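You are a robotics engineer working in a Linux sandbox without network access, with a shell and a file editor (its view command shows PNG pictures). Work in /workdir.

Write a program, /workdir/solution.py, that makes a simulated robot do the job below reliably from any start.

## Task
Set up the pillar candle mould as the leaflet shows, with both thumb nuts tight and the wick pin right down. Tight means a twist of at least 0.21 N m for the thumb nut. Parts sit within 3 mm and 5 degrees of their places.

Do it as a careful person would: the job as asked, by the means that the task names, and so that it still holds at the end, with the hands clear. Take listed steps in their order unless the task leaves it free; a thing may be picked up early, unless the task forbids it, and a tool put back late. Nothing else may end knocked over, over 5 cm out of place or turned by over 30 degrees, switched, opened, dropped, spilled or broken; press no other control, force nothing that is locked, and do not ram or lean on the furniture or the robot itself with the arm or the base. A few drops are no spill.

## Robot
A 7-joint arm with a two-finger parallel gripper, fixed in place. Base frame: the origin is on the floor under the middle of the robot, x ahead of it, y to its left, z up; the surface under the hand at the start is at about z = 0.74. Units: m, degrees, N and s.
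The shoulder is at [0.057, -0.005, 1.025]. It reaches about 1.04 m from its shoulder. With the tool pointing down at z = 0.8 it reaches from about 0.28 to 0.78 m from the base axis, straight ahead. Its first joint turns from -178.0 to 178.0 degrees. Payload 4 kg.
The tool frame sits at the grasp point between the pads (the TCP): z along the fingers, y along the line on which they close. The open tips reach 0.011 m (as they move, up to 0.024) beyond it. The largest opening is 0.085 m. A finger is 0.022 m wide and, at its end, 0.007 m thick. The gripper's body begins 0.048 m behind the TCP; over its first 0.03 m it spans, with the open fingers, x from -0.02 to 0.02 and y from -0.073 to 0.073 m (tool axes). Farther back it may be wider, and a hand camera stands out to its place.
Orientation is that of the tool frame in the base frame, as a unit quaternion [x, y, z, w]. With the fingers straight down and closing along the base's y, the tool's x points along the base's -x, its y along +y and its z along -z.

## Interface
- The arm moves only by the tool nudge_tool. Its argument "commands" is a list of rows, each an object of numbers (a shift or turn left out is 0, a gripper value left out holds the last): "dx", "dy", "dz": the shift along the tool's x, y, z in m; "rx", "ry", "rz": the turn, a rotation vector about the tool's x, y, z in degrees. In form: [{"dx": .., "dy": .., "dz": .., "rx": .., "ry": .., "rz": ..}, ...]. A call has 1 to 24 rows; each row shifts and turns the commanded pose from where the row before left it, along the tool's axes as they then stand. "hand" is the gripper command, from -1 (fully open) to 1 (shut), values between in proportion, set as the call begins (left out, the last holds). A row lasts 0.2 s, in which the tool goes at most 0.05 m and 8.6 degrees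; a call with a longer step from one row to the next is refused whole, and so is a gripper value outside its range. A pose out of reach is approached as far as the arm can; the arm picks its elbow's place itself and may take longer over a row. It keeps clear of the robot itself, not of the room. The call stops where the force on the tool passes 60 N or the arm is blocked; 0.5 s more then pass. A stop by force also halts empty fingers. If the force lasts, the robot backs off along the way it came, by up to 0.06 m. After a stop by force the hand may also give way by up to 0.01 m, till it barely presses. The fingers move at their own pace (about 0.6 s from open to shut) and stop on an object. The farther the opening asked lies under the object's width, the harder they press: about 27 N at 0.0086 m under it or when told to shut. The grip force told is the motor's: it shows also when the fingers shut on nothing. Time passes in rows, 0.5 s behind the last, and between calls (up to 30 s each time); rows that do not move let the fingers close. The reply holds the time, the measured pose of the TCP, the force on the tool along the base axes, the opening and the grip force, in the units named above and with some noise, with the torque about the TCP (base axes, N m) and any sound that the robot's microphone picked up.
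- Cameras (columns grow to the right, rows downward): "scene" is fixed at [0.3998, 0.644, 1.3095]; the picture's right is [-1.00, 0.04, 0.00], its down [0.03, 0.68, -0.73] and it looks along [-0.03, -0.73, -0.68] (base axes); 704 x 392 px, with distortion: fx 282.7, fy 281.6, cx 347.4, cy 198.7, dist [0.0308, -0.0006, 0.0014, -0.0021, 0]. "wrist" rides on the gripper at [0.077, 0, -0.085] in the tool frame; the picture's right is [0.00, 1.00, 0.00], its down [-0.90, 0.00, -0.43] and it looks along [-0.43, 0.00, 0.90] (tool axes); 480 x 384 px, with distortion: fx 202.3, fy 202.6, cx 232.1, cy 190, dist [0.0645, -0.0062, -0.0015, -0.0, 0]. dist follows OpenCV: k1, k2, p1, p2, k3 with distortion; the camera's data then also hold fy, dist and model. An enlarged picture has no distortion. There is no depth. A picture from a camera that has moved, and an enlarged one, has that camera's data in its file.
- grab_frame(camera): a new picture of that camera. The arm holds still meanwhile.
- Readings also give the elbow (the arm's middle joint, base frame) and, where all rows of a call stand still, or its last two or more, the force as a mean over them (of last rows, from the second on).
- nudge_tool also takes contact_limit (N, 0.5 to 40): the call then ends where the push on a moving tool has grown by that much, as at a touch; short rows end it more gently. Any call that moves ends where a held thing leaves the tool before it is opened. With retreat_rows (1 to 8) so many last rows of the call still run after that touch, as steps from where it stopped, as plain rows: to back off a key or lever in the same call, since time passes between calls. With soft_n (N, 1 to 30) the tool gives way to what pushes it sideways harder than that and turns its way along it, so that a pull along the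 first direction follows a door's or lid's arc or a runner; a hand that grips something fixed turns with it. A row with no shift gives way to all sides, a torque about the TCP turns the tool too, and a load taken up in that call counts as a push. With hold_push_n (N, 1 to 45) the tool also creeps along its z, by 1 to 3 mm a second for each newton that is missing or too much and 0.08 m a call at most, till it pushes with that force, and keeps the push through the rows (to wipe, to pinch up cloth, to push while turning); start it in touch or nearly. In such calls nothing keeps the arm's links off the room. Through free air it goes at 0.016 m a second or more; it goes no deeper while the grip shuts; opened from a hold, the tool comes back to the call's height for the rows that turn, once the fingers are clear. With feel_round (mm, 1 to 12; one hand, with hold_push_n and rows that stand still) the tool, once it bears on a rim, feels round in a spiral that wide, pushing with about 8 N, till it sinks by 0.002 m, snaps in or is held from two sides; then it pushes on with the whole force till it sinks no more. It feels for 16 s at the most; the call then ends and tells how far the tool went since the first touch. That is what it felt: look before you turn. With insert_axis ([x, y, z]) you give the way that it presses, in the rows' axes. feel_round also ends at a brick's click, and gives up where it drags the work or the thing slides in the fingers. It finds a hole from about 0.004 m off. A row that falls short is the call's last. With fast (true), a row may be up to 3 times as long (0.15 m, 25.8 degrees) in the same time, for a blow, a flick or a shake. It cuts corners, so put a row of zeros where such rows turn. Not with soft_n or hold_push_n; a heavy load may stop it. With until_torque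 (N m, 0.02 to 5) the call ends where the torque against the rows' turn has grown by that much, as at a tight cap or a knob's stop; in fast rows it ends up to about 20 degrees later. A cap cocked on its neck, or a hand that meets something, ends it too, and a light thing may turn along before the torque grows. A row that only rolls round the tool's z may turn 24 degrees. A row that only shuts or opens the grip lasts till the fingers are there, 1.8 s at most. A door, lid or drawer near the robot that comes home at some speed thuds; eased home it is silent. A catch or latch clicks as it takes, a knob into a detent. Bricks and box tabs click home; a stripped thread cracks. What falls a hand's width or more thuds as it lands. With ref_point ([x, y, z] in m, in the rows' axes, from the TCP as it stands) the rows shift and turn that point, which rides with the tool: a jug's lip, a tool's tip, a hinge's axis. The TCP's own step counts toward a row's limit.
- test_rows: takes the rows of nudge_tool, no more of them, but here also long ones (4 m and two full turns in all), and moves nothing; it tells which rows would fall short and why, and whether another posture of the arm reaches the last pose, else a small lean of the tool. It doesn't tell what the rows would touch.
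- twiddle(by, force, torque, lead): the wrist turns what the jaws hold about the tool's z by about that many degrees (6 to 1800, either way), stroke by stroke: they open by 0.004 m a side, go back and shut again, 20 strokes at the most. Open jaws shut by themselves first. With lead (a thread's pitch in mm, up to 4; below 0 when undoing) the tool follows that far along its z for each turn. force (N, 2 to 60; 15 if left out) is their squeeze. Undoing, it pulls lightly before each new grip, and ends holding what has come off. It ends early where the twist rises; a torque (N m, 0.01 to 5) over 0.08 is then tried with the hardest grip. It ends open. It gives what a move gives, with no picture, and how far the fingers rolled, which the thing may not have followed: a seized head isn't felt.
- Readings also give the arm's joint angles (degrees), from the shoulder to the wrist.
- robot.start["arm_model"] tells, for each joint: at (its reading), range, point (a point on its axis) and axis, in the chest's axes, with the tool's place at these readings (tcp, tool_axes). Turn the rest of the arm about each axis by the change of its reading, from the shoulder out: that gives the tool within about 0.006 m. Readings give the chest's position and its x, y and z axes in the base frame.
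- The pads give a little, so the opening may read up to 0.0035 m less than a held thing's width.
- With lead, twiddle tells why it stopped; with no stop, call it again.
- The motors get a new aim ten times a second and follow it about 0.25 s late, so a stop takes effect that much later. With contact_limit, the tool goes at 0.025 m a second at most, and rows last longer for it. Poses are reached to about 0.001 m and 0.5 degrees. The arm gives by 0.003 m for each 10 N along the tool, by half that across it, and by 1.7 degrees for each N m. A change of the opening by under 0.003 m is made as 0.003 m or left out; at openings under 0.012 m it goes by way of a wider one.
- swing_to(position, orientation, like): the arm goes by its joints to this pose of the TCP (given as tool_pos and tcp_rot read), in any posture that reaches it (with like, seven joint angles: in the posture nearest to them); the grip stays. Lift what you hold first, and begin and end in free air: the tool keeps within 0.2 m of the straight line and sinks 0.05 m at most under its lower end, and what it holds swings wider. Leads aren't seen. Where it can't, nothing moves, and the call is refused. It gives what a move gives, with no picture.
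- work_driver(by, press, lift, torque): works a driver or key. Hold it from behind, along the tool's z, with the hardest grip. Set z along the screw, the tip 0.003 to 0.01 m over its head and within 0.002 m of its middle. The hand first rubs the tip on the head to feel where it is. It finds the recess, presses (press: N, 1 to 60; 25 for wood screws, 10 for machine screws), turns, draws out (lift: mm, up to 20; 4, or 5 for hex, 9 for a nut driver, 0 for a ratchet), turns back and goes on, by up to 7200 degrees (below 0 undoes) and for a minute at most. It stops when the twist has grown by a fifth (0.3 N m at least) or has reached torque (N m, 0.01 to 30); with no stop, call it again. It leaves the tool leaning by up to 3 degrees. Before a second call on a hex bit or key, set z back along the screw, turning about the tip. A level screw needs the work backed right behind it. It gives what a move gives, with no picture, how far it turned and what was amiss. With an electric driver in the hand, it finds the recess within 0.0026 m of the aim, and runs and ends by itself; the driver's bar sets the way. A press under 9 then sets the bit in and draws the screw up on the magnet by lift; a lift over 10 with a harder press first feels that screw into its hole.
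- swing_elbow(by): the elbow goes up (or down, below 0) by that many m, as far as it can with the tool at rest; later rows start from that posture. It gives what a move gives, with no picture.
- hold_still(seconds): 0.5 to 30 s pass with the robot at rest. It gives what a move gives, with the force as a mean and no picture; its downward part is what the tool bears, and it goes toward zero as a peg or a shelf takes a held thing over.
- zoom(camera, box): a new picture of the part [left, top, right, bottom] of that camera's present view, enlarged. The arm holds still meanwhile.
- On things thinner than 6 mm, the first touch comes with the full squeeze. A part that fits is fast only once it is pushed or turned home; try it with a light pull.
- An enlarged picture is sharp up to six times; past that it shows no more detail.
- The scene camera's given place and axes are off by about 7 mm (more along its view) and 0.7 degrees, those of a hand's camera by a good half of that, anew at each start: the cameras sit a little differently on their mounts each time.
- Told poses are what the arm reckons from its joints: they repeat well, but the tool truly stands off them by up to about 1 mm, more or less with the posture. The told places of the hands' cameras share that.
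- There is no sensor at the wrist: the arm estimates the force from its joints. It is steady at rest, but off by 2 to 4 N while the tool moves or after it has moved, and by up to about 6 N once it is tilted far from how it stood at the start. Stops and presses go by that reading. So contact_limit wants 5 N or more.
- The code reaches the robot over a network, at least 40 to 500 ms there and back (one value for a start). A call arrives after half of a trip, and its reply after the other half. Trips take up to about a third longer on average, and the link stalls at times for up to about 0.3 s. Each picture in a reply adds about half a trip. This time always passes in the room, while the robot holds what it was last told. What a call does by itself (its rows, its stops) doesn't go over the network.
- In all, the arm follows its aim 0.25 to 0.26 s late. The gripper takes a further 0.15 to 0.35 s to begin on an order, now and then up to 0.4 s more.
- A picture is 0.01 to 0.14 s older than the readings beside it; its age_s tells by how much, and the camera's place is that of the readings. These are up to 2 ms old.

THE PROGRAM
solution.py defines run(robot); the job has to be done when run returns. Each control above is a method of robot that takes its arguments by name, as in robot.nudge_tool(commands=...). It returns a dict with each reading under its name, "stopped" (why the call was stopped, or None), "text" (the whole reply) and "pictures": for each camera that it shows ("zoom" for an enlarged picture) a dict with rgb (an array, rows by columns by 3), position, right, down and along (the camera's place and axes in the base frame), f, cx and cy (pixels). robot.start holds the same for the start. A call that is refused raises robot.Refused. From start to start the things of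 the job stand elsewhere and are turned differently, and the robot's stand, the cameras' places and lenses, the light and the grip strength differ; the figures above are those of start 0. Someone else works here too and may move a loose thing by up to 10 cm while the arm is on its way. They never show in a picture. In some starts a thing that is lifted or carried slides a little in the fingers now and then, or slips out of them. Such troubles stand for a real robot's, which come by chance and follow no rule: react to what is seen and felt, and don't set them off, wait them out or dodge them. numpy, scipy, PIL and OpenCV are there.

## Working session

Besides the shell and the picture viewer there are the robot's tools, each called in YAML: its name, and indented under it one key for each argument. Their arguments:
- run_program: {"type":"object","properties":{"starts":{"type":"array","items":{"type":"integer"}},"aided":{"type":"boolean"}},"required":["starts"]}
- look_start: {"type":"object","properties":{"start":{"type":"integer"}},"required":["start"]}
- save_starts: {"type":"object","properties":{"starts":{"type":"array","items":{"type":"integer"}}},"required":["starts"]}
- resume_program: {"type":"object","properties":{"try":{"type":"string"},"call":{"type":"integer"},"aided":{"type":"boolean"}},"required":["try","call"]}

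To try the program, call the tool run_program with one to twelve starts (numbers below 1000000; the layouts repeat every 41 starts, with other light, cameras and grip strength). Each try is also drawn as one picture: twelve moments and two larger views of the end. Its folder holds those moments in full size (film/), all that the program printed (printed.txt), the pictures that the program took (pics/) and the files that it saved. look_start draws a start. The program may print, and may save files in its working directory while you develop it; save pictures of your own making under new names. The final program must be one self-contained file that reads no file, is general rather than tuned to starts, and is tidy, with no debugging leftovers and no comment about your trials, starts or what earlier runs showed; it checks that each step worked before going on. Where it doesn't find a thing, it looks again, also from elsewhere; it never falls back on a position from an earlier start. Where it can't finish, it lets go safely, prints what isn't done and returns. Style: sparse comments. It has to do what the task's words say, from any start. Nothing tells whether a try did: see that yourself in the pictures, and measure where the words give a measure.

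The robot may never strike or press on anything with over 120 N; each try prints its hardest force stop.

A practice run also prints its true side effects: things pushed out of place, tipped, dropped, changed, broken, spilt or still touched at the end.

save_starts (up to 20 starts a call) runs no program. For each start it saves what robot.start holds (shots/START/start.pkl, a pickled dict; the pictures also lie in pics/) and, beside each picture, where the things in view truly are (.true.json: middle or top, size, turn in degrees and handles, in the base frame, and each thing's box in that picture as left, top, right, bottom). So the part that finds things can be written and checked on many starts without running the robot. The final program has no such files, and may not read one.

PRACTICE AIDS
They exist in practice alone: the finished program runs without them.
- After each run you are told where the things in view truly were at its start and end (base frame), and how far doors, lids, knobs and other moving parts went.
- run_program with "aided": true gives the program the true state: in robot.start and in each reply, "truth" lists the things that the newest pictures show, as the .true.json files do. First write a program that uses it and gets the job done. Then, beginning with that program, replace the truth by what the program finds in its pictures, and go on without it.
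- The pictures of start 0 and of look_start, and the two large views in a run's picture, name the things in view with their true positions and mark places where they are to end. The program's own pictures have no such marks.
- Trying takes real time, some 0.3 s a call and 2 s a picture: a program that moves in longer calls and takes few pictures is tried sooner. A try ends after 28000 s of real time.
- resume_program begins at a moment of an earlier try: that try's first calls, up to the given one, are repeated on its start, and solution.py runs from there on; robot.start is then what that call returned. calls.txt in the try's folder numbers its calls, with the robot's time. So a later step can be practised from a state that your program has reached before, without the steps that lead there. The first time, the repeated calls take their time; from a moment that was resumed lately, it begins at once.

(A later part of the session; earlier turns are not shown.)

View /workdir/dev/v.png

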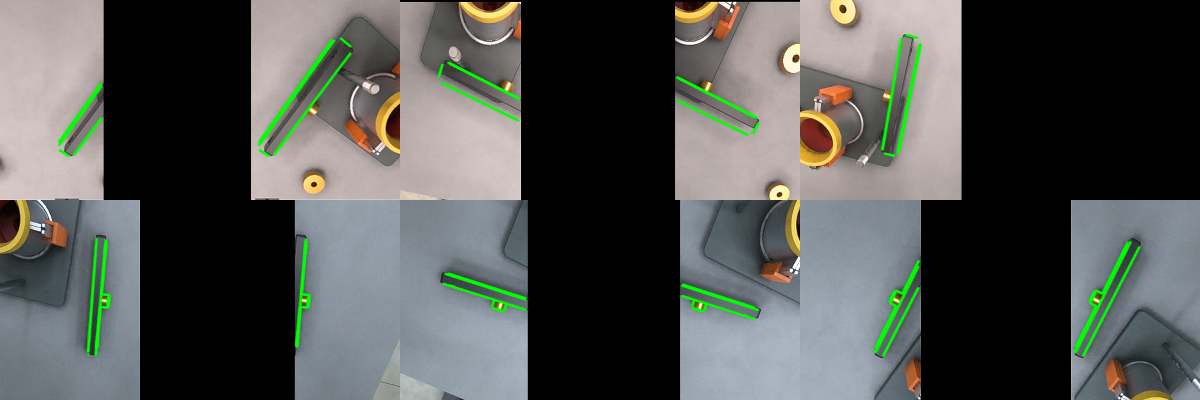

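```bash
cd /workdir && ls && wc -l src/*.py && cat build.sh && cat src/10_geom.py src/20_parts.py
```

```text
__pycache__
bak
build.sh
dev
pics
runs
shots
solution.py
src
start0
  126 src/10_geom.py
  332 src/20_parts.py
  285 src/30_vision.py
  155 src/50_plan.py
   78 src/55_bench.py
  136 src/58_arm.py
  240 src/60_eyes.py
  486 src/70_job.py
 1838 total
#!/bin/bash
# build.sh final | build.sh [extra.py] | build.sh resume RUNDIR CALL [extra.py]
cd /workdir
if [ "$1" = final ]; then cat src/*.py | grep -v '#DEV' > solution.py
elif [ "$1" = resume ]; then (cat src/[1-3]*.py dev/hooks.py src/[4-9]*.py $4; echo; echo "STATE=($3,'$(base64 -w0 $2/state$(printf %03d $3).pkl)')"; cat dev/wrap.py) > solution.py
else cat src/[1-3]*.py dev/hooks.py src/[4-9]*.py $1 dev/wrap.py > solution.py; fi
python3 -m py_compile solution.py
"""Assembles the pillar candle mould: plug, halves, clips, collar, bridge, thumb nuts, wick pin.

Parts are found by fitting their edges to pictures of the wrist camera. Poses are 4x4 matrices in the base
frame; lengths are in m and angles in degrees, except in the part drawings, which are in mm.
"""
import copy
import functools
import itertools

import cv2
import numpy as np
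from scipy.ndimage import gaussian_filter1d
from scipy.spatial import cKDTree
from scipy.spatial.transform import Rotation

MM = 0.001
TABLE = 0.74
SHOULDER = np.array([0.06, 0.0, 1.025])
UPPER_ARM, FOREARM, WRIST_TO_TCP = 0.4208, 0.3143, 0.309
FULL_OPENING = 0.085
OUT_OF_REACH = 'out of reach'


def shift(x=0.0, y=0.0, z=0.0):
    T = np.eye(4)
    T[:3, 3] = x, y, z
    return T


def turn(axis, angle):
    T = np.eye(4)
    T[:3, :3] = Rotation.from_euler(axis, angle, degrees=True).as_matrix()
    return T


def twists(deltas):
    """Poses from rows of (shift, rotation vector in radians)."""
    deltas = np.atleast_2d(deltas)
    T = np.tile(np.eye(4), (len(deltas), 1, 1))
    T[:, :3, :3] = Rotation.from_rotvec(deltas[:, 3:]).as_matrix()
    T[:, :3, 3] = deltas[:, :3]
    return T


def untwist(T):
    return np.r_[T[:3, 3], Rotation.from_matrix(T[:3, :3]).as_rotvec()]


def inv(T):
    return np.linalg.inv(T)


def apply(T, points):
    return points @ T[:3, :3].T + T[:3, 3]


def norm(v):
    return np.linalg.norm(v, axis=-1)


def wrap(angle):
    return (angle + 180) % 360 - 180


def heading(T):
    return np.degrees(np.arctan2(T[1, 0], T[0, 0]))


def lean(T):
    return np.degrees(np.arccos(min(1.0, abs(T[2, 2]))))


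def standing(T):
    return T[2, 2] > 0.75


def angle_between(A, B):
    return np.degrees(Rotation.from_matrix(A[:3, :3].T @ B[:3, :3]).magnitude())


def apart(A, B):
    return norm(A[:2, 3] - B[:2, 3])


def azimuth(point):
    return np.degrees(np.arctan2(point[1] - SHOULDER[1], point[0] - SHOULDER[0]))


def raised(T, by):
    return shift(z=by) @ T


def hand_down(point, yaw):
    """Tool pose with the fingers straight down and the camera's side towards yaw."""
    return shift(*point) @ turn('z', yaw) @ turn('x', 180)


def roll(tool):
    """How far the camera's side is turned from pointing away from the robot: about the last joint's angle."""
    upright = Rotation.align_vectors([[0, 0, -1]], [tool[:3, 2]])[0].apply(tool[:3, 0])
    return wrap(np.degrees(np.arctan2(upright[1], upright[0])) - azimuth(wrist(tool)))


def wrist(tool):
    return tool[:3, 3] - WRIST_TO_TCP * tool[:3, 2]


def stretch(tool):
    return norm(wrist(tool) - SHOULDER)


def bend(tool):
    """The turn from the forearm's direction to the tool's with the elbow on top, as a rotation vector in degrees."""
    arm = wrist(tool) - SHOULDER
    length = norm(arm)
    drop = np.arccos(np.clip((length ** 2 + FOREARM ** 2 - UPPER_ARM ** 2) / (2 * length * FOREARM), -1, 1))
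    pitch = np.arctan2(arm[2], norm(arm[:2])) - drop
    forearm = np.r_[np.cos(pitch) * arm[:2] / norm(arm[:2]), np.sin(pitch)]
    return Rotation.align_vectors([tool[:3, 2]], [forearm])[0].as_rotvec(degrees=True)


def tip_reach(opening):
    """How far the fingertips stand beyond the TCP at an opening."""
    return np.sqrt(0.05715 ** 2 - (opening / 2 - 0.005) ** 2) - 0.0321


class Shape:
    """A drawing of a part: edges to look for, and solids that hide things or are in the way.

    It looks the same when turned by its period (0: by any angle) and, if its two ends are alike, after its flip.
    Its doubles are turns after which it looks similar from afar.
    """

    def __init__(self, name, spacing=1.5, colour=None, levels=(), period=360):
        self.name, self.spacing, self.colour, self.period = name, spacing, colour, period
        self.levels = [z * MM for z in levels]
        self.points, self.tangents, self.face = (np.zeros((0, 3)) for _ in range(3))
        self.barrels, self.rims, self.boxes, self.tubes, self.rests = [], [], [], [], []
        self.flip, self.doubles = np.eye(4), []

    def add(self, points, tangents):
        self.points = np.vstack([self.points, points * MM])
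        self.tangents = np.vstack([self.tangents, tangents])

    def spread(self, length):
        count = max(2, int(round(length / self.spacing)))
        return (np.arange(count) + 0.5) / count

    def line(self, a, b):
        a, b = np.array(a, float), np.array(b, float)
        parts = self.spread(norm(b - a))
        self.add(a + np.outer(parts, b - a), np.tile((b - a) / norm(b - a), (len(parts), 1)))

    def arc(self, radius, z, x=0, span=(0, 360)):
        first, last = np.radians(span)
        a = first + (last - first) * self.spread(max(radius, 5) * (last - first))
        self.add(np.c_[x + radius * np.cos(a), radius * np.sin(a), z + 0 * a], np.c_[-np.sin(a), np.cos(a), 0 * a])

    def barrel(self, radius, low, high, x=0, half=False):
        """An upright cylinder whose outline is an edge."""
        self.barrels.append((radius * MM, (low + (high - low) * self.spread(high - low)) * MM, x * MM, half))

    def rim(self, radius, z, slopes):
        """A blunt round edge that shows only in outline; slopes are the elevations of its two faces' normals."""
        self.rims.append((radius * MM, z * MM, np.radians(slopes), 2 * np.pi * self.spread(2 * np.pi * radius)))

    def box(self, xs, ys, zs):
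        limits = np.array([xs, ys, zs]) * MM
        self.boxes.append((limits.mean(1), abs(limits[:, 1] - limits[:, 0]) / 2))

    def tube(self, inner, outer, low, high, x=0, half=False):
        self.tubes.append((inner * MM, outer * MM, low * MM, high * MM, x * MM, half))

    def paint(self, points):
        self.face = np.vstack([self.face, np.array(points) * MM])

    def paint_ring(self, radius, z, span=(0, 360)):
        self.paint([(radius * np.cos(a), radius * np.sin(a), z) for a in np.radians(np.linspace(*span, 17)[1:])])

    def rest(self, pitch, spin, *grips):
        """A way to lie when fallen.

        A grip is a point's y and z, the fingertips' height, the width, the hand's heading and its tilts if not all will do.
        """
        pose = turn('y', pitch) @ turn('z', spin)
        pose = shift(*-apply(pose, self.middle())[:2], -apply(pose, self.skin())[:, 2].min()) @ pose
        self.rests.append((pose, [((*apply(pose, np.array([0, y, z]) * MM)[:2], height * MM), width * MM, yaw, tilts)
                                  for y, z, height, width, yaw, *tilts in grips]))

    def middle(self):
        return (self.skin().min(0) + self.skin().max(0)) / 2

    def edges(self, eye):
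        points, tangents = [self.points], [self.tangents]
        for radius, heights, x, half in self.barrels:
            away = np.hypot(eye[0] - x, eye[1])
            for side in (-1, 1) if away > 1.5 * radius else ():
                a = np.arctan2(eye[1], eye[0] - x) + side * np.arccos(radius / away)
                if not half or np.cos(a) > 0.15:
                    points.append(np.c_[0 * heights + x + radius * np.cos(a), 0 * heights + radius * np.sin(a), heights])
                    tangents.append(np.tile([0.0, 0, 1], (len(heights), 1)))
        for radius, z, slopes, a in self.rims:
            outward = eye[0] * np.cos(a) + eye[1] * np.sin(a) - radius
            a = a[np.not_equal(*(outward * np.cos(s) + (eye[2] - z) * np.sin(s) > 0 for s in slopes))]
            points.append(np.c_[radius * np.cos(a), radius * np.sin(a), z + 0 * a])
            tangents.append(np.c_[-np.sin(a), np.cos(a), 0 * a])
        return np.vstack(points), np.vstack(tangents)

    def distance(self, P):
        """Signed distance from the solids."""
        def outside(*excess):
            return np.sqrt(sum(np.maximum(e, 0) ** 2 for e in excess)) + np.minimum(np.maximum.reduce(excess), 0)
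        x, y, z = P[..., 0], P[..., 1], P[..., 2]
        nearest = np.full(x.shape, np.inf)
        for middle, half in self.boxes:
            nearest = np.minimum(nearest, outside(*(abs(c - m) - h for c, m, h in zip((x, y, z), middle, half))))
        for inner, outer, low, high, x0, half in self.tubes:
            r = np.hypot(x - x0, y)
            excess = [np.maximum(r - outer, inner - r if inner else -1), np.maximum(z - high, low - z)]
            nearest = np.minimum(nearest, outside(*excess, *([x0 - x] if half else [])))
        return nearest

    def skin(self):
        """Points spread over the solids' surfaces, for clearance checks."""
        if not hasattr(self, 'cloud'):
            def steps(low, high):
                return np.linspace(low, high, int((high - low) / 0.006) + 2)
            cloud = []
            for middle, half in self.boxes:
                grid = np.array(list(itertools.product(*(steps(-h, h) for h in half))))
                cloud += list(middle + grid[(abs(grid) > half - 1e-6).any(1)])
            for inner, outer, low, high, x0, half in self.tubes:
                angles = steps(-np.pi * outer, np.pi * outer) / outer / (2 if half else 1)
                rings = [(outer, z) for z in steps(low, high)] + [(inner, low), (inner, high)]
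                cloud += [(x0 + r * np.cos(a), r * np.sin(a), z) for r, z in rings for a in angles]
            self.cloud = np.array(cloud)
        return self.cloud


def draw_foot():
    s = Shape('foot', 2.0, colour=(-0.13, -0.02, 0.15), levels=(15.4, 26), period=180)
    for k in (-1, 1):
        s.line((k * 79.8, -45, 15.4), (k * 79.8, 45, 15.4))
        s.line((-70, k * 54.9, 15.4), (70, k * 54.9, 15.4))
        for radius in (30.1, 32.5):
            s.arc(radius, 26, span=(k * 90 + 11, k * 90 + 169))
        s.arc(3, 140, x=k * 60)
        s.barrel(3.95, 70, 136, x=k * 60)
        s.tube(0, 4, 16, 139, x=k * 60)
    s.box((-79.5, 79.5), (-54.5, 54.5), (0, 15.4))
    s.tube(29.5, 32.5, 16, 25.8)
    s.paint([(x, y, 15.4) for x in (-65, -45, 45, 65) for y in (-40, -20, 20, 40)])
    return s


def draw_plug():
    s = Shape('plug', colour=(1.15, -0.1, 0.45), levels=(19.75, 22), period=0)
    s.arc(7.4, 22)
    s.rim(22.25, 22, (36, 90))
    s.rim(23.9, 19.75, (0, 36))
    s.rim(23.9, 0.8, (-90, 0))
    s.barrel(23.9, 3, 19)
    s.tube(0, 23.8, 0.8, 19.75)
    s.tube(0, 22.25, 0, 21.8)
    s.paint_ring(15, 22)
    s.rest(90, 0, (0, 15, 14, 48, 0))
    s.rest(180, 0, (0, 0, 3, 48, 0))
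    return s


def draw_half():
    """The origin is on the mould's axis; the wall bulges towards x."""
    s = Shape('half', colour=(0, 0, 0.25), levels=(79.8,))
    for z in (0.2, 79.8):
        s.arc(27.45, z, span=(-82, 82))
        s.arc(25.2, z, span=(-88, 88))
    for k in (-1, 1):
        s.spacing = 1.0
        for z in (0.2, 79.8):
            s.line((0.25, k * 26, z), (0.25, k * 37.5, z))
            s.line((2.8, k * 28, z), (2.8, k * 37.5, z))
            for x in (1.2, 3.75):
                s.line((x, k * 39.1, z), (x, k * 40.9, z))
            s.line((1.3, k * 41, z), (3.6, k * 41, z))
        s.spacing = 2.5
        for x, y in ((0.25, 24.5), (0.25, 42.05), (5.1, 42.05), (5.1, 37.85)):
            s.line((x, k * y, 7), (x, k * y, 73))
        s.box((0.25, 2.8), (k * 26, k * 41), (0, 79.8))
        s.box((0.25, 5.1), (k * 37.85, k * 42.05), (5, 75))
    s.tube(24.5, 27.6, 2, 78, half=True)
    s.tube(25.2, 27.45, 0, 79.8, half=True)
    s.barrel(27.6, 3, 77, half=True)
    s.paint_ring(26.3, 79.8, span=(-80, 80))
    s.rest(90, 0, (-33, 40, 18.5, 18.5, 0), (33, 40, 18.5, 18.5, 0))
    s.rest(90, 180, (0, 40, 6, 54, 0))
    s.flip, s.doubles = shift(z=0.08) @ turn('x', 180), [turn('z', 180)]
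    return s


def draw_clip():
    """The slot opens towards -y."""
    s = Shape('clip', 1.0, colour=(0.7, -0.7, 0.4), levels=(59.7,))
    for z in (0.3, 59.7):
        s.line((-8.4, 6.2, z), (8.4, 6.2, z))
        s.line((-5.3, 2.7, z), (5.3, 2.7, z))
        for k in (-1, 1):
            s.line((k * 8.9, -5.7, z), (k * 8.9, 5.7, z))
            s.line((k * 8.4, -6.2, z), (k * 4.2, -6.2, z))
            s.line((k * 5.75, 2.3, z), (k * 5.75, -2.5, z))
            s.line((k * 3.75, -5.8, z), (k * 3.75, -3.2, z))
    s.spacing = 2.5
    s.box((-8.9, 8.9), (2.7, 6.2), (0.3, 59.7))
    for k in (-1, 1):
        for x, y in ((8.8, 6.1), (8.8, -6.1), (3.8, -6.1)):
            s.line((k * x, y, 2), (k * x, y, 58))
        s.box((k * 5.75, k * 8.9), (-6.2, 6.2), (0.3, 59.7))
        s.box((k * 3.75, k * 8.9), (-6.2, -2.9), (0.3, 59.7))
        s.paint([(k * 7.3, y, 59.7) for y in (-4, -1, 2, 4.5)] + [(k * x, 4.5, 59.7) for x in (1.5, 4.5)])
    for spin in (0, 90, 180, 270):
        s.rest(90, spin, (0, 30, 2.2, 18 if spin % 180 else 12.5, 0), (0, 30, 2.2, 60, 90))
    s.flip, s.doubles = shift(z=0.06) @ turn('y', 180), [turn('z', a) for a in (90, 180, 270)]
    return s


def draw_collar():
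    s = Shape('collar', colour=(0.2, -1.2, 0.55), levels=(21,), period=0)
    s.arc(28.5, 21)
    s.arc(24.9, 21)
    s.arc(28.5, 6)
    s.barrel(28.5, 7, 20)
    s.tube(24.9, 28.5, 6, 21)
    s.tube(21.5, 24.5, 0, 7)
    s.arc(24.2, 0)
    s.arc(21.8, 0)
    s.paint_ring(26.7, 21)
    s.rest(90, 0, (0, 15, 18.5, 57, 0))
    s.rest(180, 0, (0, 0, 2.2, 57, 0))
    s.doubles = [turn('x', 180)]
    return s


def draw_bridge():
    s = Shape('bridge', colour=(0, 0.02, 0.2), levels=(11.5, 22), period=180)
    s.arc(8, 21.8)
    s.arc(4.5, 21.8)
    for k in (-1, 1):
        s.arc(5.6, 11.7, x=k * 60)
        for z in (0.5, 11.5):
            s.line((k * 74.8, -7, z), (k * 74.8, 7, z))
            s.line((-70, k * 11, z), (70, k * 11, z))
        s.paint([(k * x, y, 11.5) for x in (18, 28, 38, 48) for y in (-5, 5)])
    s.box((-74.5, 74.5), (-11, 11), (0.5, 11.5))
    s.tube(0, 8, 11, 21.8)
    s.barrel(8, 13, 21)
    s.rest(90, 90, (0, 25.2, 1.8, 16, 0, -30), (0, 11, 5, 21.5, 90, -18, -5, 5, 18))
    s.rest(90, 0, (0, 13.7, 63, 22, 0, -52, -45, -38))
    s.rest(180, 0, (0, 0, 10, 22, 0))
    return s


def draw_nut():
    s = Shape('nut', 1.0, colour=(0.22, -0.95, 0.75), levels=(17,), period=0)
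    s.arc(14.5, 17)
    s.arc(4.3, 17)
    s.tube(4.3, 14.5, 5, 17)
    s.tube(4.3, 9, 0, 5)
    s.arc(14.5, 5)
    s.arc(9, 0)
    s.arc(4.3, 0)
    s.paint_ring(9.5, 17)
    s.rest(90, 0, (0, 15, 4.5, 29, 0))
    s.rest(180, 0, (0, 0, 2.2, 29, 0))
    s.doubles = [turn('x', 180)]
    return s


def draw_pin():
    """The origin is at the tip."""
    s = Shape('pin', 1.0, colour=(0.38, -0.3, 0.25), levels=(126.3, 128.5), period=0)
    s.arc(7, 128.5)
    s.arc(9, 126.3)
    s.arc(9, 110.3)
    s.barrel(9, 112, 125)
    s.spacing = 2.0
    s.barrel(1.95, 3, 106)
    s.tube(0, 9, 110.3, 126.3)
    s.tube(0, 7, 108.5, 128.3)
    s.tube(0, 2, 0, 108.5)
    s.paint_ring(4, 128.5)
    s.rest(86.4, 0, (0, 114, 2.2, 18, 0), (0, 85, 2.2, 4, 0))
    return s


def draw_block():
    s = Shape('block', 2.0, colour=(0.24, -0.35, 0.22), levels=(39.5,), period=90)
    for k in (-1, 1):
        s.line((k * 29.8, -25, 39.5), (k * 29.8, 25, 39.5))
        s.line((-25, k * 29.8, 39.5), (25, k * 29.8, 39.5))
    s.arc(3, 39.5)
    s.box((-29.5, 29.5), (-29.5, 29.5), (0, 39.5))
    s.paint_ring(18, 39.5)
    return s


def draw_leaflet():
    """The origin is in the middle of the lower edge."""
    s = Shape('leaflet')
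    s.box((0, 2), (-220, 220), (0, 305))
    return s


def draw_hand(opening):
    return gripper_shape(round(opening, 3))


@functools.lru_cache(maxsize=None)
def gripper_shape(opening):
    """The gripper, in the tool's axes."""
    s = Shape('hand')
    gap, tip = opening / 2 / MM, tip_reach(opening) / MM
    for k in (-1, 1):
        s.box((-11, 11), (k * gap, k * (gap + 8)), (tip - 20, tip))
        s.box((-11, 11), (k * gap, k * (gap + 13)), (tip - 38, tip - 20))
        s.box((-14, 14), (k * gap, k * (gap + 27)), (tip - 55, tip - 38))
        s.box((-19.5, 19.5), (k * min(gap + 3, 12), k * (gap + 27)), (-48, tip - 47))
    s.box((-20, 20), (-73, 73), (-78, -48))
    s.tube(0, 40, -125, -72)
    s.tube(0, 48, -320, -125)
    return s


def draw_fingertips():
    """The edges of the fully open fingertips that the wrist camera sees, in the tool's axes."""
    s = Shape('fingertips')
    for k in (-1, 1):
        s.spacing = 1.5
        for x, y in ((11, 44.29), (11, 49.35), (-11, 42.73)):
            s.line((x, k * y, -24.6), (x, k * y, 5.7))
        s.spacing = 0.4
        for x, inner, outer, z in ((11, 45, 48.6, -25.6), (10.7, 43.4, 48.6, 8.88), (-11, 43, 44.7, -25.6)):
            s.line((x, k * inner, z), (x, k * outer, z))
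    return s


def draw_fittings():
    s = Shape('fittings')
    s.box((60, 105), (-17, 17), (-125, -76))
    s.box((35, 90), (-10, 10), (-130, -103))
    s.box((35, 92), (-47, 47), (-165, -126))
    s.box((-64, -35), (-22, 22), (-138, -88))
    return s


FOOT, PLUG, HALF, CLIP, COLLAR = draw_foot(), draw_plug(), draw_half(), draw_clip(), draw_collar()
BRIDGE, NUT, PIN, BLOCK = draw_bridge(), draw_nut(), draw_pin(), draw_block()
LEAFLET, FINGERTIPS, FITTINGS = draw_leaflet(), draw_fingertips(), draw_fittings()
```

```bash
cd /workdir && cat src/30_vision.py
```

```text
SIGHT_STEPS = np.r_[1.2:12:1.2, 12:60:2, 60:300:3] * MM


class View:
    """A picture, with the tool's pose and opening and the camera's pose in the tool's axes."""

    def __init__(self, picture, tool, opening, camera):
        self.image = picture['rgb'].astype(np.float32)
        self.size = np.array(self.image.shape[1::-1])
        self.focal, self.centre = picture['f'], np.array([picture['cx'], picture['cy']])
        self.eye, self.axes = apply(tool, camera[:3, 3]), tool[:3, :3] @ camera[:3, :3]
        self.tool, self.hand = tool, draw_hand(opening)
        self.fields = {}

    def project(self, P):
        d = (P - self.eye) @ self.axes
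        return self.focal * d[..., :2] / np.maximum(d[..., 2:], 1e-3) + self.centre

    def shows(self, pixels, border=3):
        return ((pixels > border) & (pixels < self.size - 1 - border)).all(-1)

    def pixel_size(self, point):
        return max((point - self.eye) @ self.axes[:, 2], 0.02) / self.focal

    def field(self, scale):
        """Edge directions as doubled-angle vectors of length up to 1, in the picture shrunk by scale."""
        if scale not in self.fields:
            image = cv2.resize(self.image, None, fx=1 / scale, fy=1 / scale, interpolation=cv2.INTER_AREA)
            self.fields[scale] = edge_field(image)
        return self.fields[scale]

    def chroma(self):
        """Logarithms of red and blue over green, with the colour cast taken off."""
        logs = np.log(cv2.GaussianBlur(self.image, (0, 0), 0.8) + 6)
        chroma = logs[..., [0, 2]] - logs[..., 1:2]
        grey = chroma[(norm(chroma) < 0.12) & (logs[..., 1] > 4.2)]
        return chroma - (np.median(grey, 0) if len(grey) > 2000 else 0)


def sample(image, pixels):
    flat = pixels.reshape(-1, pixels.shape[-2], 2).astype(np.float32)
    values = cv2.remap(image, flat, None, cv2.INTER_LINEAR, borderMode=cv2.BORDER_CONSTANT)
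    return values.reshape(pixels.shape[:-1] + image.shape[2:])


def edge_field(image):
    smooth = cv2.GaussianBlur(image, (0, 0), 0.7)
    gx, gy = (cv2.Sobel(smooth, cv2.CV_32F, *order) / 8 for order in ((1, 0), (0, 1)))
    power = (gx * gx + gy * gy).mean(-1)
    field = np.stack([(gx * gx - gy * gy).mean(-1), 2 * (gx * gy).mean(-1)], -1)
    return cv2.GaussianBlur(field / (power + 12)[..., None], (0, 0), 0.7)


def doubled_normals(directions):
    x, y = directions[..., 0], directions[..., 1]
    return np.stack([y * y - x * x, -2 * x * y], -1) / (x * x + y * y + 1e-18)[..., None]


def likeness(chroma, shape):
    return np.exp(-(norm(chroma - np.float32(shape.colour[:2])) / shape.colour[2]) ** 4)


def unhidden(points, eye, solid, place, margin):
    """Which points the eye sees past a solid; place takes both into the solid's axes."""
    rays, lengths = eye - points, norm(eye - points)[:, None]
    along = points[:, None] + rays[:, None] * np.minimum(SIGHT_STEPS / lengths, 1)[..., None]
    return (solid.distance(apply(place, along)) > margin).all(1)


def visible_edges(shape, pose, view, others=()):
    """The edge points and tangents, in the part's axes, that nothing known hides; foreshortened edges are thinned."""
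    eye = apply(inv(pose), view.eye)
    points, tangents = shape.edges(eye)
    broadside = norm(np.cross(eye - points, tangents)) / norm(eye - points)
    keep = view.shows(view.project(apply(pose, points))) & (broadside > 0.2 + 0.65 * (np.arange(len(points)) * 0.618 % 1))
    margins = 0.35 * np.gradient(SIGHT_STEPS)
    for solid, place, margin in [(shape, pose, -0.3 * MM), (view.hand, view.tool, MM)] + [(s, T, margins) for s, T in others]:
        keep[keep] = unhidden(points[keep], eye, solid, inv(place) @ pose, margin)
    return points[keep], tangents[keep]


def top_view(shape, rest):
    """A part from above: its level edges as (height, points, tangents), and points on its coloured faces."""
    eye = apply(inv(rest), np.array([0, 0, 1.0]))
    points, tangents = shape.edges(eye)
    if standing(rest):
        levels, face, band = shape.levels, shape.face, 0.4 * MM
    else:
        seen = unhidden(points, eye, shape, np.eye(4), -0.3 * MM)
        points, tangents = apply(rest, points[seen]), tangents[seen] @ rest[:3, :3].T
        heights, counts = np.unique(np.round(points[:, 2] / 0.004) * 0.004, return_counts=True)
        levels, band = [heights[i] for i in np.argsort(-counts)[:3]], 2 * MM
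        face = apply(rest, shape.skin()[unhidden(shape.skin(), eye, shape, np.eye(4), 0.2 * MM)])
    groups = [(z, (abs(tangents[:, 2]) < 0.3) & (abs(points[:, 2] - z) < band)) for z in levels]
    return [(z, points[chosen], tangents[chosen]) for z, chosen in groups], face


def level_frame(shape, pose):
    """Level axes at a part's middle, with x along its axis if it lies."""
    x, y = pose[:2, 2 if lean(pose) > 45 else 0]
    return shift(*apply(pose, shape.middle())) @ turn('z', np.degrees(np.arctan2(y, x)))


def nearest_edges(view, points, tangents, reach):
    """For projected edge points: where the picture has an edge within reach pixels, its normal, and if it has."""
    pixels = view.project(points)
    along = view.project(points + 1e-4 * tangents) - pixels
    along /= norm(along)[:, None] + 1e-12
    normals = along[:, ::-1] * [-1, 1]
    offsets = np.arange(-reach - 3, reach + 3.1, 0.5)
    line = pixels[:, None] + normals[:, None] * offsets[:, None]
    profiles = [sample(view.image, line + side * along[:, None]) for side in (-1.5, 0, 1.5)]
    slope = 2 * norm(gaussian_filter1d(sum(profiles) / 3, 1.6, axis=1, order=1))
    sideways = gaussian_filter1d(norm(profiles[2] - profiles[0]) / 3, 1.6, axis=1)
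    peak = (slope >= np.roll(slope, 1, 1)) & (slope > np.roll(slope, -1, 1)) & (slope > 3) & (slope > 1.8 * sideways)
    merit = np.sqrt(slope) * np.exp(-(offsets / reach) ** 2) * (peak & (abs(offsets) <= reach) & view.shows(line, 2))
    best, rows = np.clip(merit.argmax(1), 1, len(offsets) - 2), np.arange(len(points))
    a, b, c = (slope[rows, best + k] for k in (-1, 0, 1))
    found = offsets[best] + 0.5 * np.clip(0.5 * (a - c) / (a - 2 * b + c - 1e-9), -1, 1)
    return pixels + normals * found[:, None], normals, merit.max(1) > 0


def descend(residuals, x, sigma, softness):
    """Robust Gauss-Newton steps; sigma is how far each unknown is expected to lie from zero."""
    free = np.flatnonzero(sigma)
    for _ in range(3):
        r = residuals(x)
        J = np.stack([(residuals(x + 1e-3 * sigma * (np.arange(len(x)) == i)) - r) / 1e-3 for i in free], 1)
        weights = 0.3 / (1 + (r / softness) ** 2)
        step = np.linalg.solve(J.T @ (J * weights[:, None]) + np.eye(len(free)), J.T @ (weights * r) + x[free] / sigma[free])
        x = x.copy()
        x[free] -= step * sigma[free]
    return x


class Fit:
    """Fits a part to views. span is how far it may lie from the guess: mm along and degrees about the axes of pivot."""

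    def __init__(self, shape, guess, views, span, others=(), pivot=None):
        self.shape, self.guess, self.views, self.others = shape, guess, views, others
        self.pivot = guess if pivot is None else pivot
        self.span = np.r_[np.array(span[:3]) * MM, np.radians(span[3:])]
        self.quality, self.count, self.pose = 0.0, 0, guess
        edges = self.edges(guess)
        if sum(len(points) for _, points, _ in edges) >= 20:
            scale, starts = self.search(edges)
            self.quality, self.count, self.pose = max((self.refine(x, scale) for x in starts), key=lambda r: r[0])

    def rated(self, rival):
        """The quality, cut down if the fit has fewer edges to show for it than its rival."""
        return self.quality * min(1.0, self.count / (0.9 * rival.count + 1))

    def poses(self, deltas):
        return self.pivot @ twists(deltas) @ inv(self.pivot) @ self.guess

    def edges(self, pose):
        edges = [(view, *visible_edges(self.shape, pose, view, self.others)) for view in self.views]
        return [entry for entry in edges if len(entry[1])]

    def search(self, edges):
        local = apply(inv(self.pivot) @ self.guess, np.vstack([points for _, points, _ in edges]))
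        levers = np.r_[1, 1, 1, [np.sqrt((np.delete(local, i, 1) ** 2).sum(1).mean()) for i in range(3)]]
        pixel = np.median([view.pixel_size(apply(self.guess, points.mean(0))) for view, points, _ in edges])
        for scale in (1, 1.5, 2, 3, 4, 6, 8, 12, 20, 32, 48):
            counts = np.round(self.span * levers / (1.8 * pixel * scale)).astype(int)
            if np.prod(2 * counts + 1) <= 5000:
                break
        grid = np.array(list(itertools.product(*(np.linspace(-s, s, 2 * n + 1) if n else [0] for s, n in zip(self.span, counts)))))
        poses, scores = self.poses(grid), 0
        stride = 1 + len(local) // 250
        for view, points, tangents in edges:
            both = np.stack([points[::stride], points[::stride] + 1e-4 * tangents[::stride]])
            pixels, ahead = view.project(both[:, None] @ poses[:, :3, :3].transpose(0, 2, 1) + poses[:, None, :3, 3])
            found = sample(view.field(scale), (pixels + 0.5) / scale - 0.5)
            scores = scores + (found * doubled_normals(ahead - pixels)).sum((1, 2))
        starts = []
        for _ in range(3):
            starts.append(grid[scores.argmax()])
            scores[norm((grid - starts[-1]) * levers) < 3.2 * pixel * scale] = -np.inf
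            if not np.isfinite(scores).any():
                break
        if self.shape is HALF and self.span[5] > 0.03:
            # One edge of a thin flange is easily taken for the other.
            starts += [starts[0] + [0, 0, 0, 0, 0, a] for a in (-0.06, 0.06)]
        return scale, starts

    def refine(self, x, scale):
        for index, reach in enumerate((2 * scale + 2, scale + 2, 3, 2.5)):
            pose = self.poses(x)[0]
            if index % 2 == 0:
                edges = self.edges(pose)
            if not edges:
                return 0.0, 0, self.guess
            seen = [nearest_edges(view, apply(pose, points), tangents @ pose[:3, :3].T, reach)
                    for view, points, tangents in edges]

            def residuals(delta):
                T = self.poses(delta)[0]
                return np.concatenate([((view.project(apply(T, points)) - at) * normals).sum(1)[ok]
                                       for (view, points, _), (at, normals, ok) in zip(edges, seen)])
            x = descend(residuals, x, self.span / 2, max(0.6, reach / 4))
        count = sum(len(points) for _, points, _ in edges)
        return np.exp(-(residuals(x) / 1.5) ** 2).sum() / max(count, 20), count, self.poses(x)[0]


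class Plan:
    """Views merged into plans of the table at the heights of the parts' tops."""

    STEP = 1.25 * MM

    def __init__(self, views, low, high):
        self.views, self.low, self.layers = views, np.array(low), {}
        xs, ys = (np.arange(a, b, self.STEP) for a, b in zip(low, high))
        self.grid = np.stack(np.meshgrid(xs, ys), -1)
        self.chromas = [view.chroma() for view in views]

    def layer(self, z):
        if z not in self.layers:
            points = np.dstack([self.grid, np.full(self.grid.shape[:2], TABLE + z)])
            field, count, chromas = np.zeros(self.grid.shape, np.float32), np.zeros(self.grid.shape[:2], np.float32), []
            for view, chroma in zip(self.views, self.chromas):
                coarse = view.shows(view.project(points[::8, ::8]), -20)
                if not coarse.any():
                    continue
                window = tuple(slice(8 * max(i.min() - 1, 0), 8 * i.max() + 9) for i in np.nonzero(coarse))
                pixels = view.project(points[window])
                inside = cv2.erode(view.shows(pixels, 1).astype(np.float32), np.ones((7, 7)))
                field[window] += edge_field(sample(cv2.GaussianBlur(view.image, (0, 0), 0.6), pixels)) * inside[..., None]
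                count[window] += inside
                chromas.append((window, inside, sample(chroma, pixels)))
            self.layers[z] = field / (count + 0.3)[..., None], count, chromas
        return self.layers[z]

    def stamp(self, points, values, radius):
        """A template with the values at the points."""
        image = np.zeros((2 * radius + 1, 2 * radius + 1) + values.shape[1:], np.float32)
        cells = np.round(points[:, :2] / self.STEP).astype(int) + radius
        np.add.at(image, (cells[:, 1], cells[:, 0]), values)
        return image

    def leaflet(self):
        """The leaflet's pose; its lower edge is the longest step from the table up to white."""
        points = np.dstack([self.grid, np.full(self.grid.shape[:2], TABLE)])[:, self.grid[0, :, 0] > 0.55]
        step, count = 0, 0.1
        for view in self.views:
            grey = np.log(cv2.GaussianBlur(view.image, (0, 0), 2).mean(-1) + 6)
            near, far = (view.project(points + [x, 0, 0]) for x in (-0.005, 0.005))
            inside = view.shows(near) & view.shows(far)
            step, count = step + np.clip(sample(grey, far) - sample(grey, near), -0.25, 0.25) * inside, count + inside
        line = np.outer(np.arange(-0.21, 0.21, self.STEP), [0, 1, 0])
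        scores = {yaw: cv2.filter2D(np.float32(step / count), -1, self.stamp(apply(turn('z', yaw), line), np.ones(len(line)), 170),
                                    borderType=cv2.BORDER_CONSTANT) for yaw in range(-30, 31)}
        yaw = max(scores, key=lambda a: scores[a].max())
        return shift(*points.reshape(-1, 3)[scores[yaw].argmax()]) @ turn('z', yaw) @ turn('y', 30)

    def candidates(self, shape, rest, height=0.0):
        """The likeliest poses of a part that rests in this way at this height, as (score, pose), best first."""
        groups, face = top_view(shape, rest)
        radius = int(norm(apply(rest, shape.skin())[:, :2]).max() / self.STEP) + 4
        total = sum(len(points) for _, points, _ in groups)
        _, count, chromas = self.layer(groups[0][0] + height)
        tint = np.zeros_like(count)
        for window, inside, chroma in chromas:
            tint[window] += likeness(chroma, shape) * inside
        tint /= np.maximum(count, 1)
        best, yaws = np.full(count.shape, -1.0, np.float32), np.zeros(count.shape, np.float32)
        for yaw in np.arange(0, max(shape.period, 1) if lean(rest) < 45 else 360, min(20, 200 / radius)):
            R = turn('z', yaw)
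            score = 0
            for z, points, tangents in groups:
                template = self.stamp(apply(R, points), doubled_normals(apply(R, tangents)), radius)
                for channel in range(2):
                    score += cv2.filter2D(self.layer(z + height)[0][..., channel], -1, template[..., channel]) / total
            template = self.stamp(apply(R, face), np.ones(len(face)) / len(face), radius)
            score = score * (0.1 + cv2.filter2D(tint, -1, template))
            yaws[score > best] = yaw
            best = np.maximum(best, score)
        poses = []
        for _ in range(4):
            cell = np.unravel_index(best.argmax(), best.shape)
            poses.append((best[cell], shift(*self.grid[cell], TABLE + height) @ turn('z', yaws[cell]) @ rest))
            best[norm(self.grid - self.grid[cell]) < 0.018] = -1
        return poses
```

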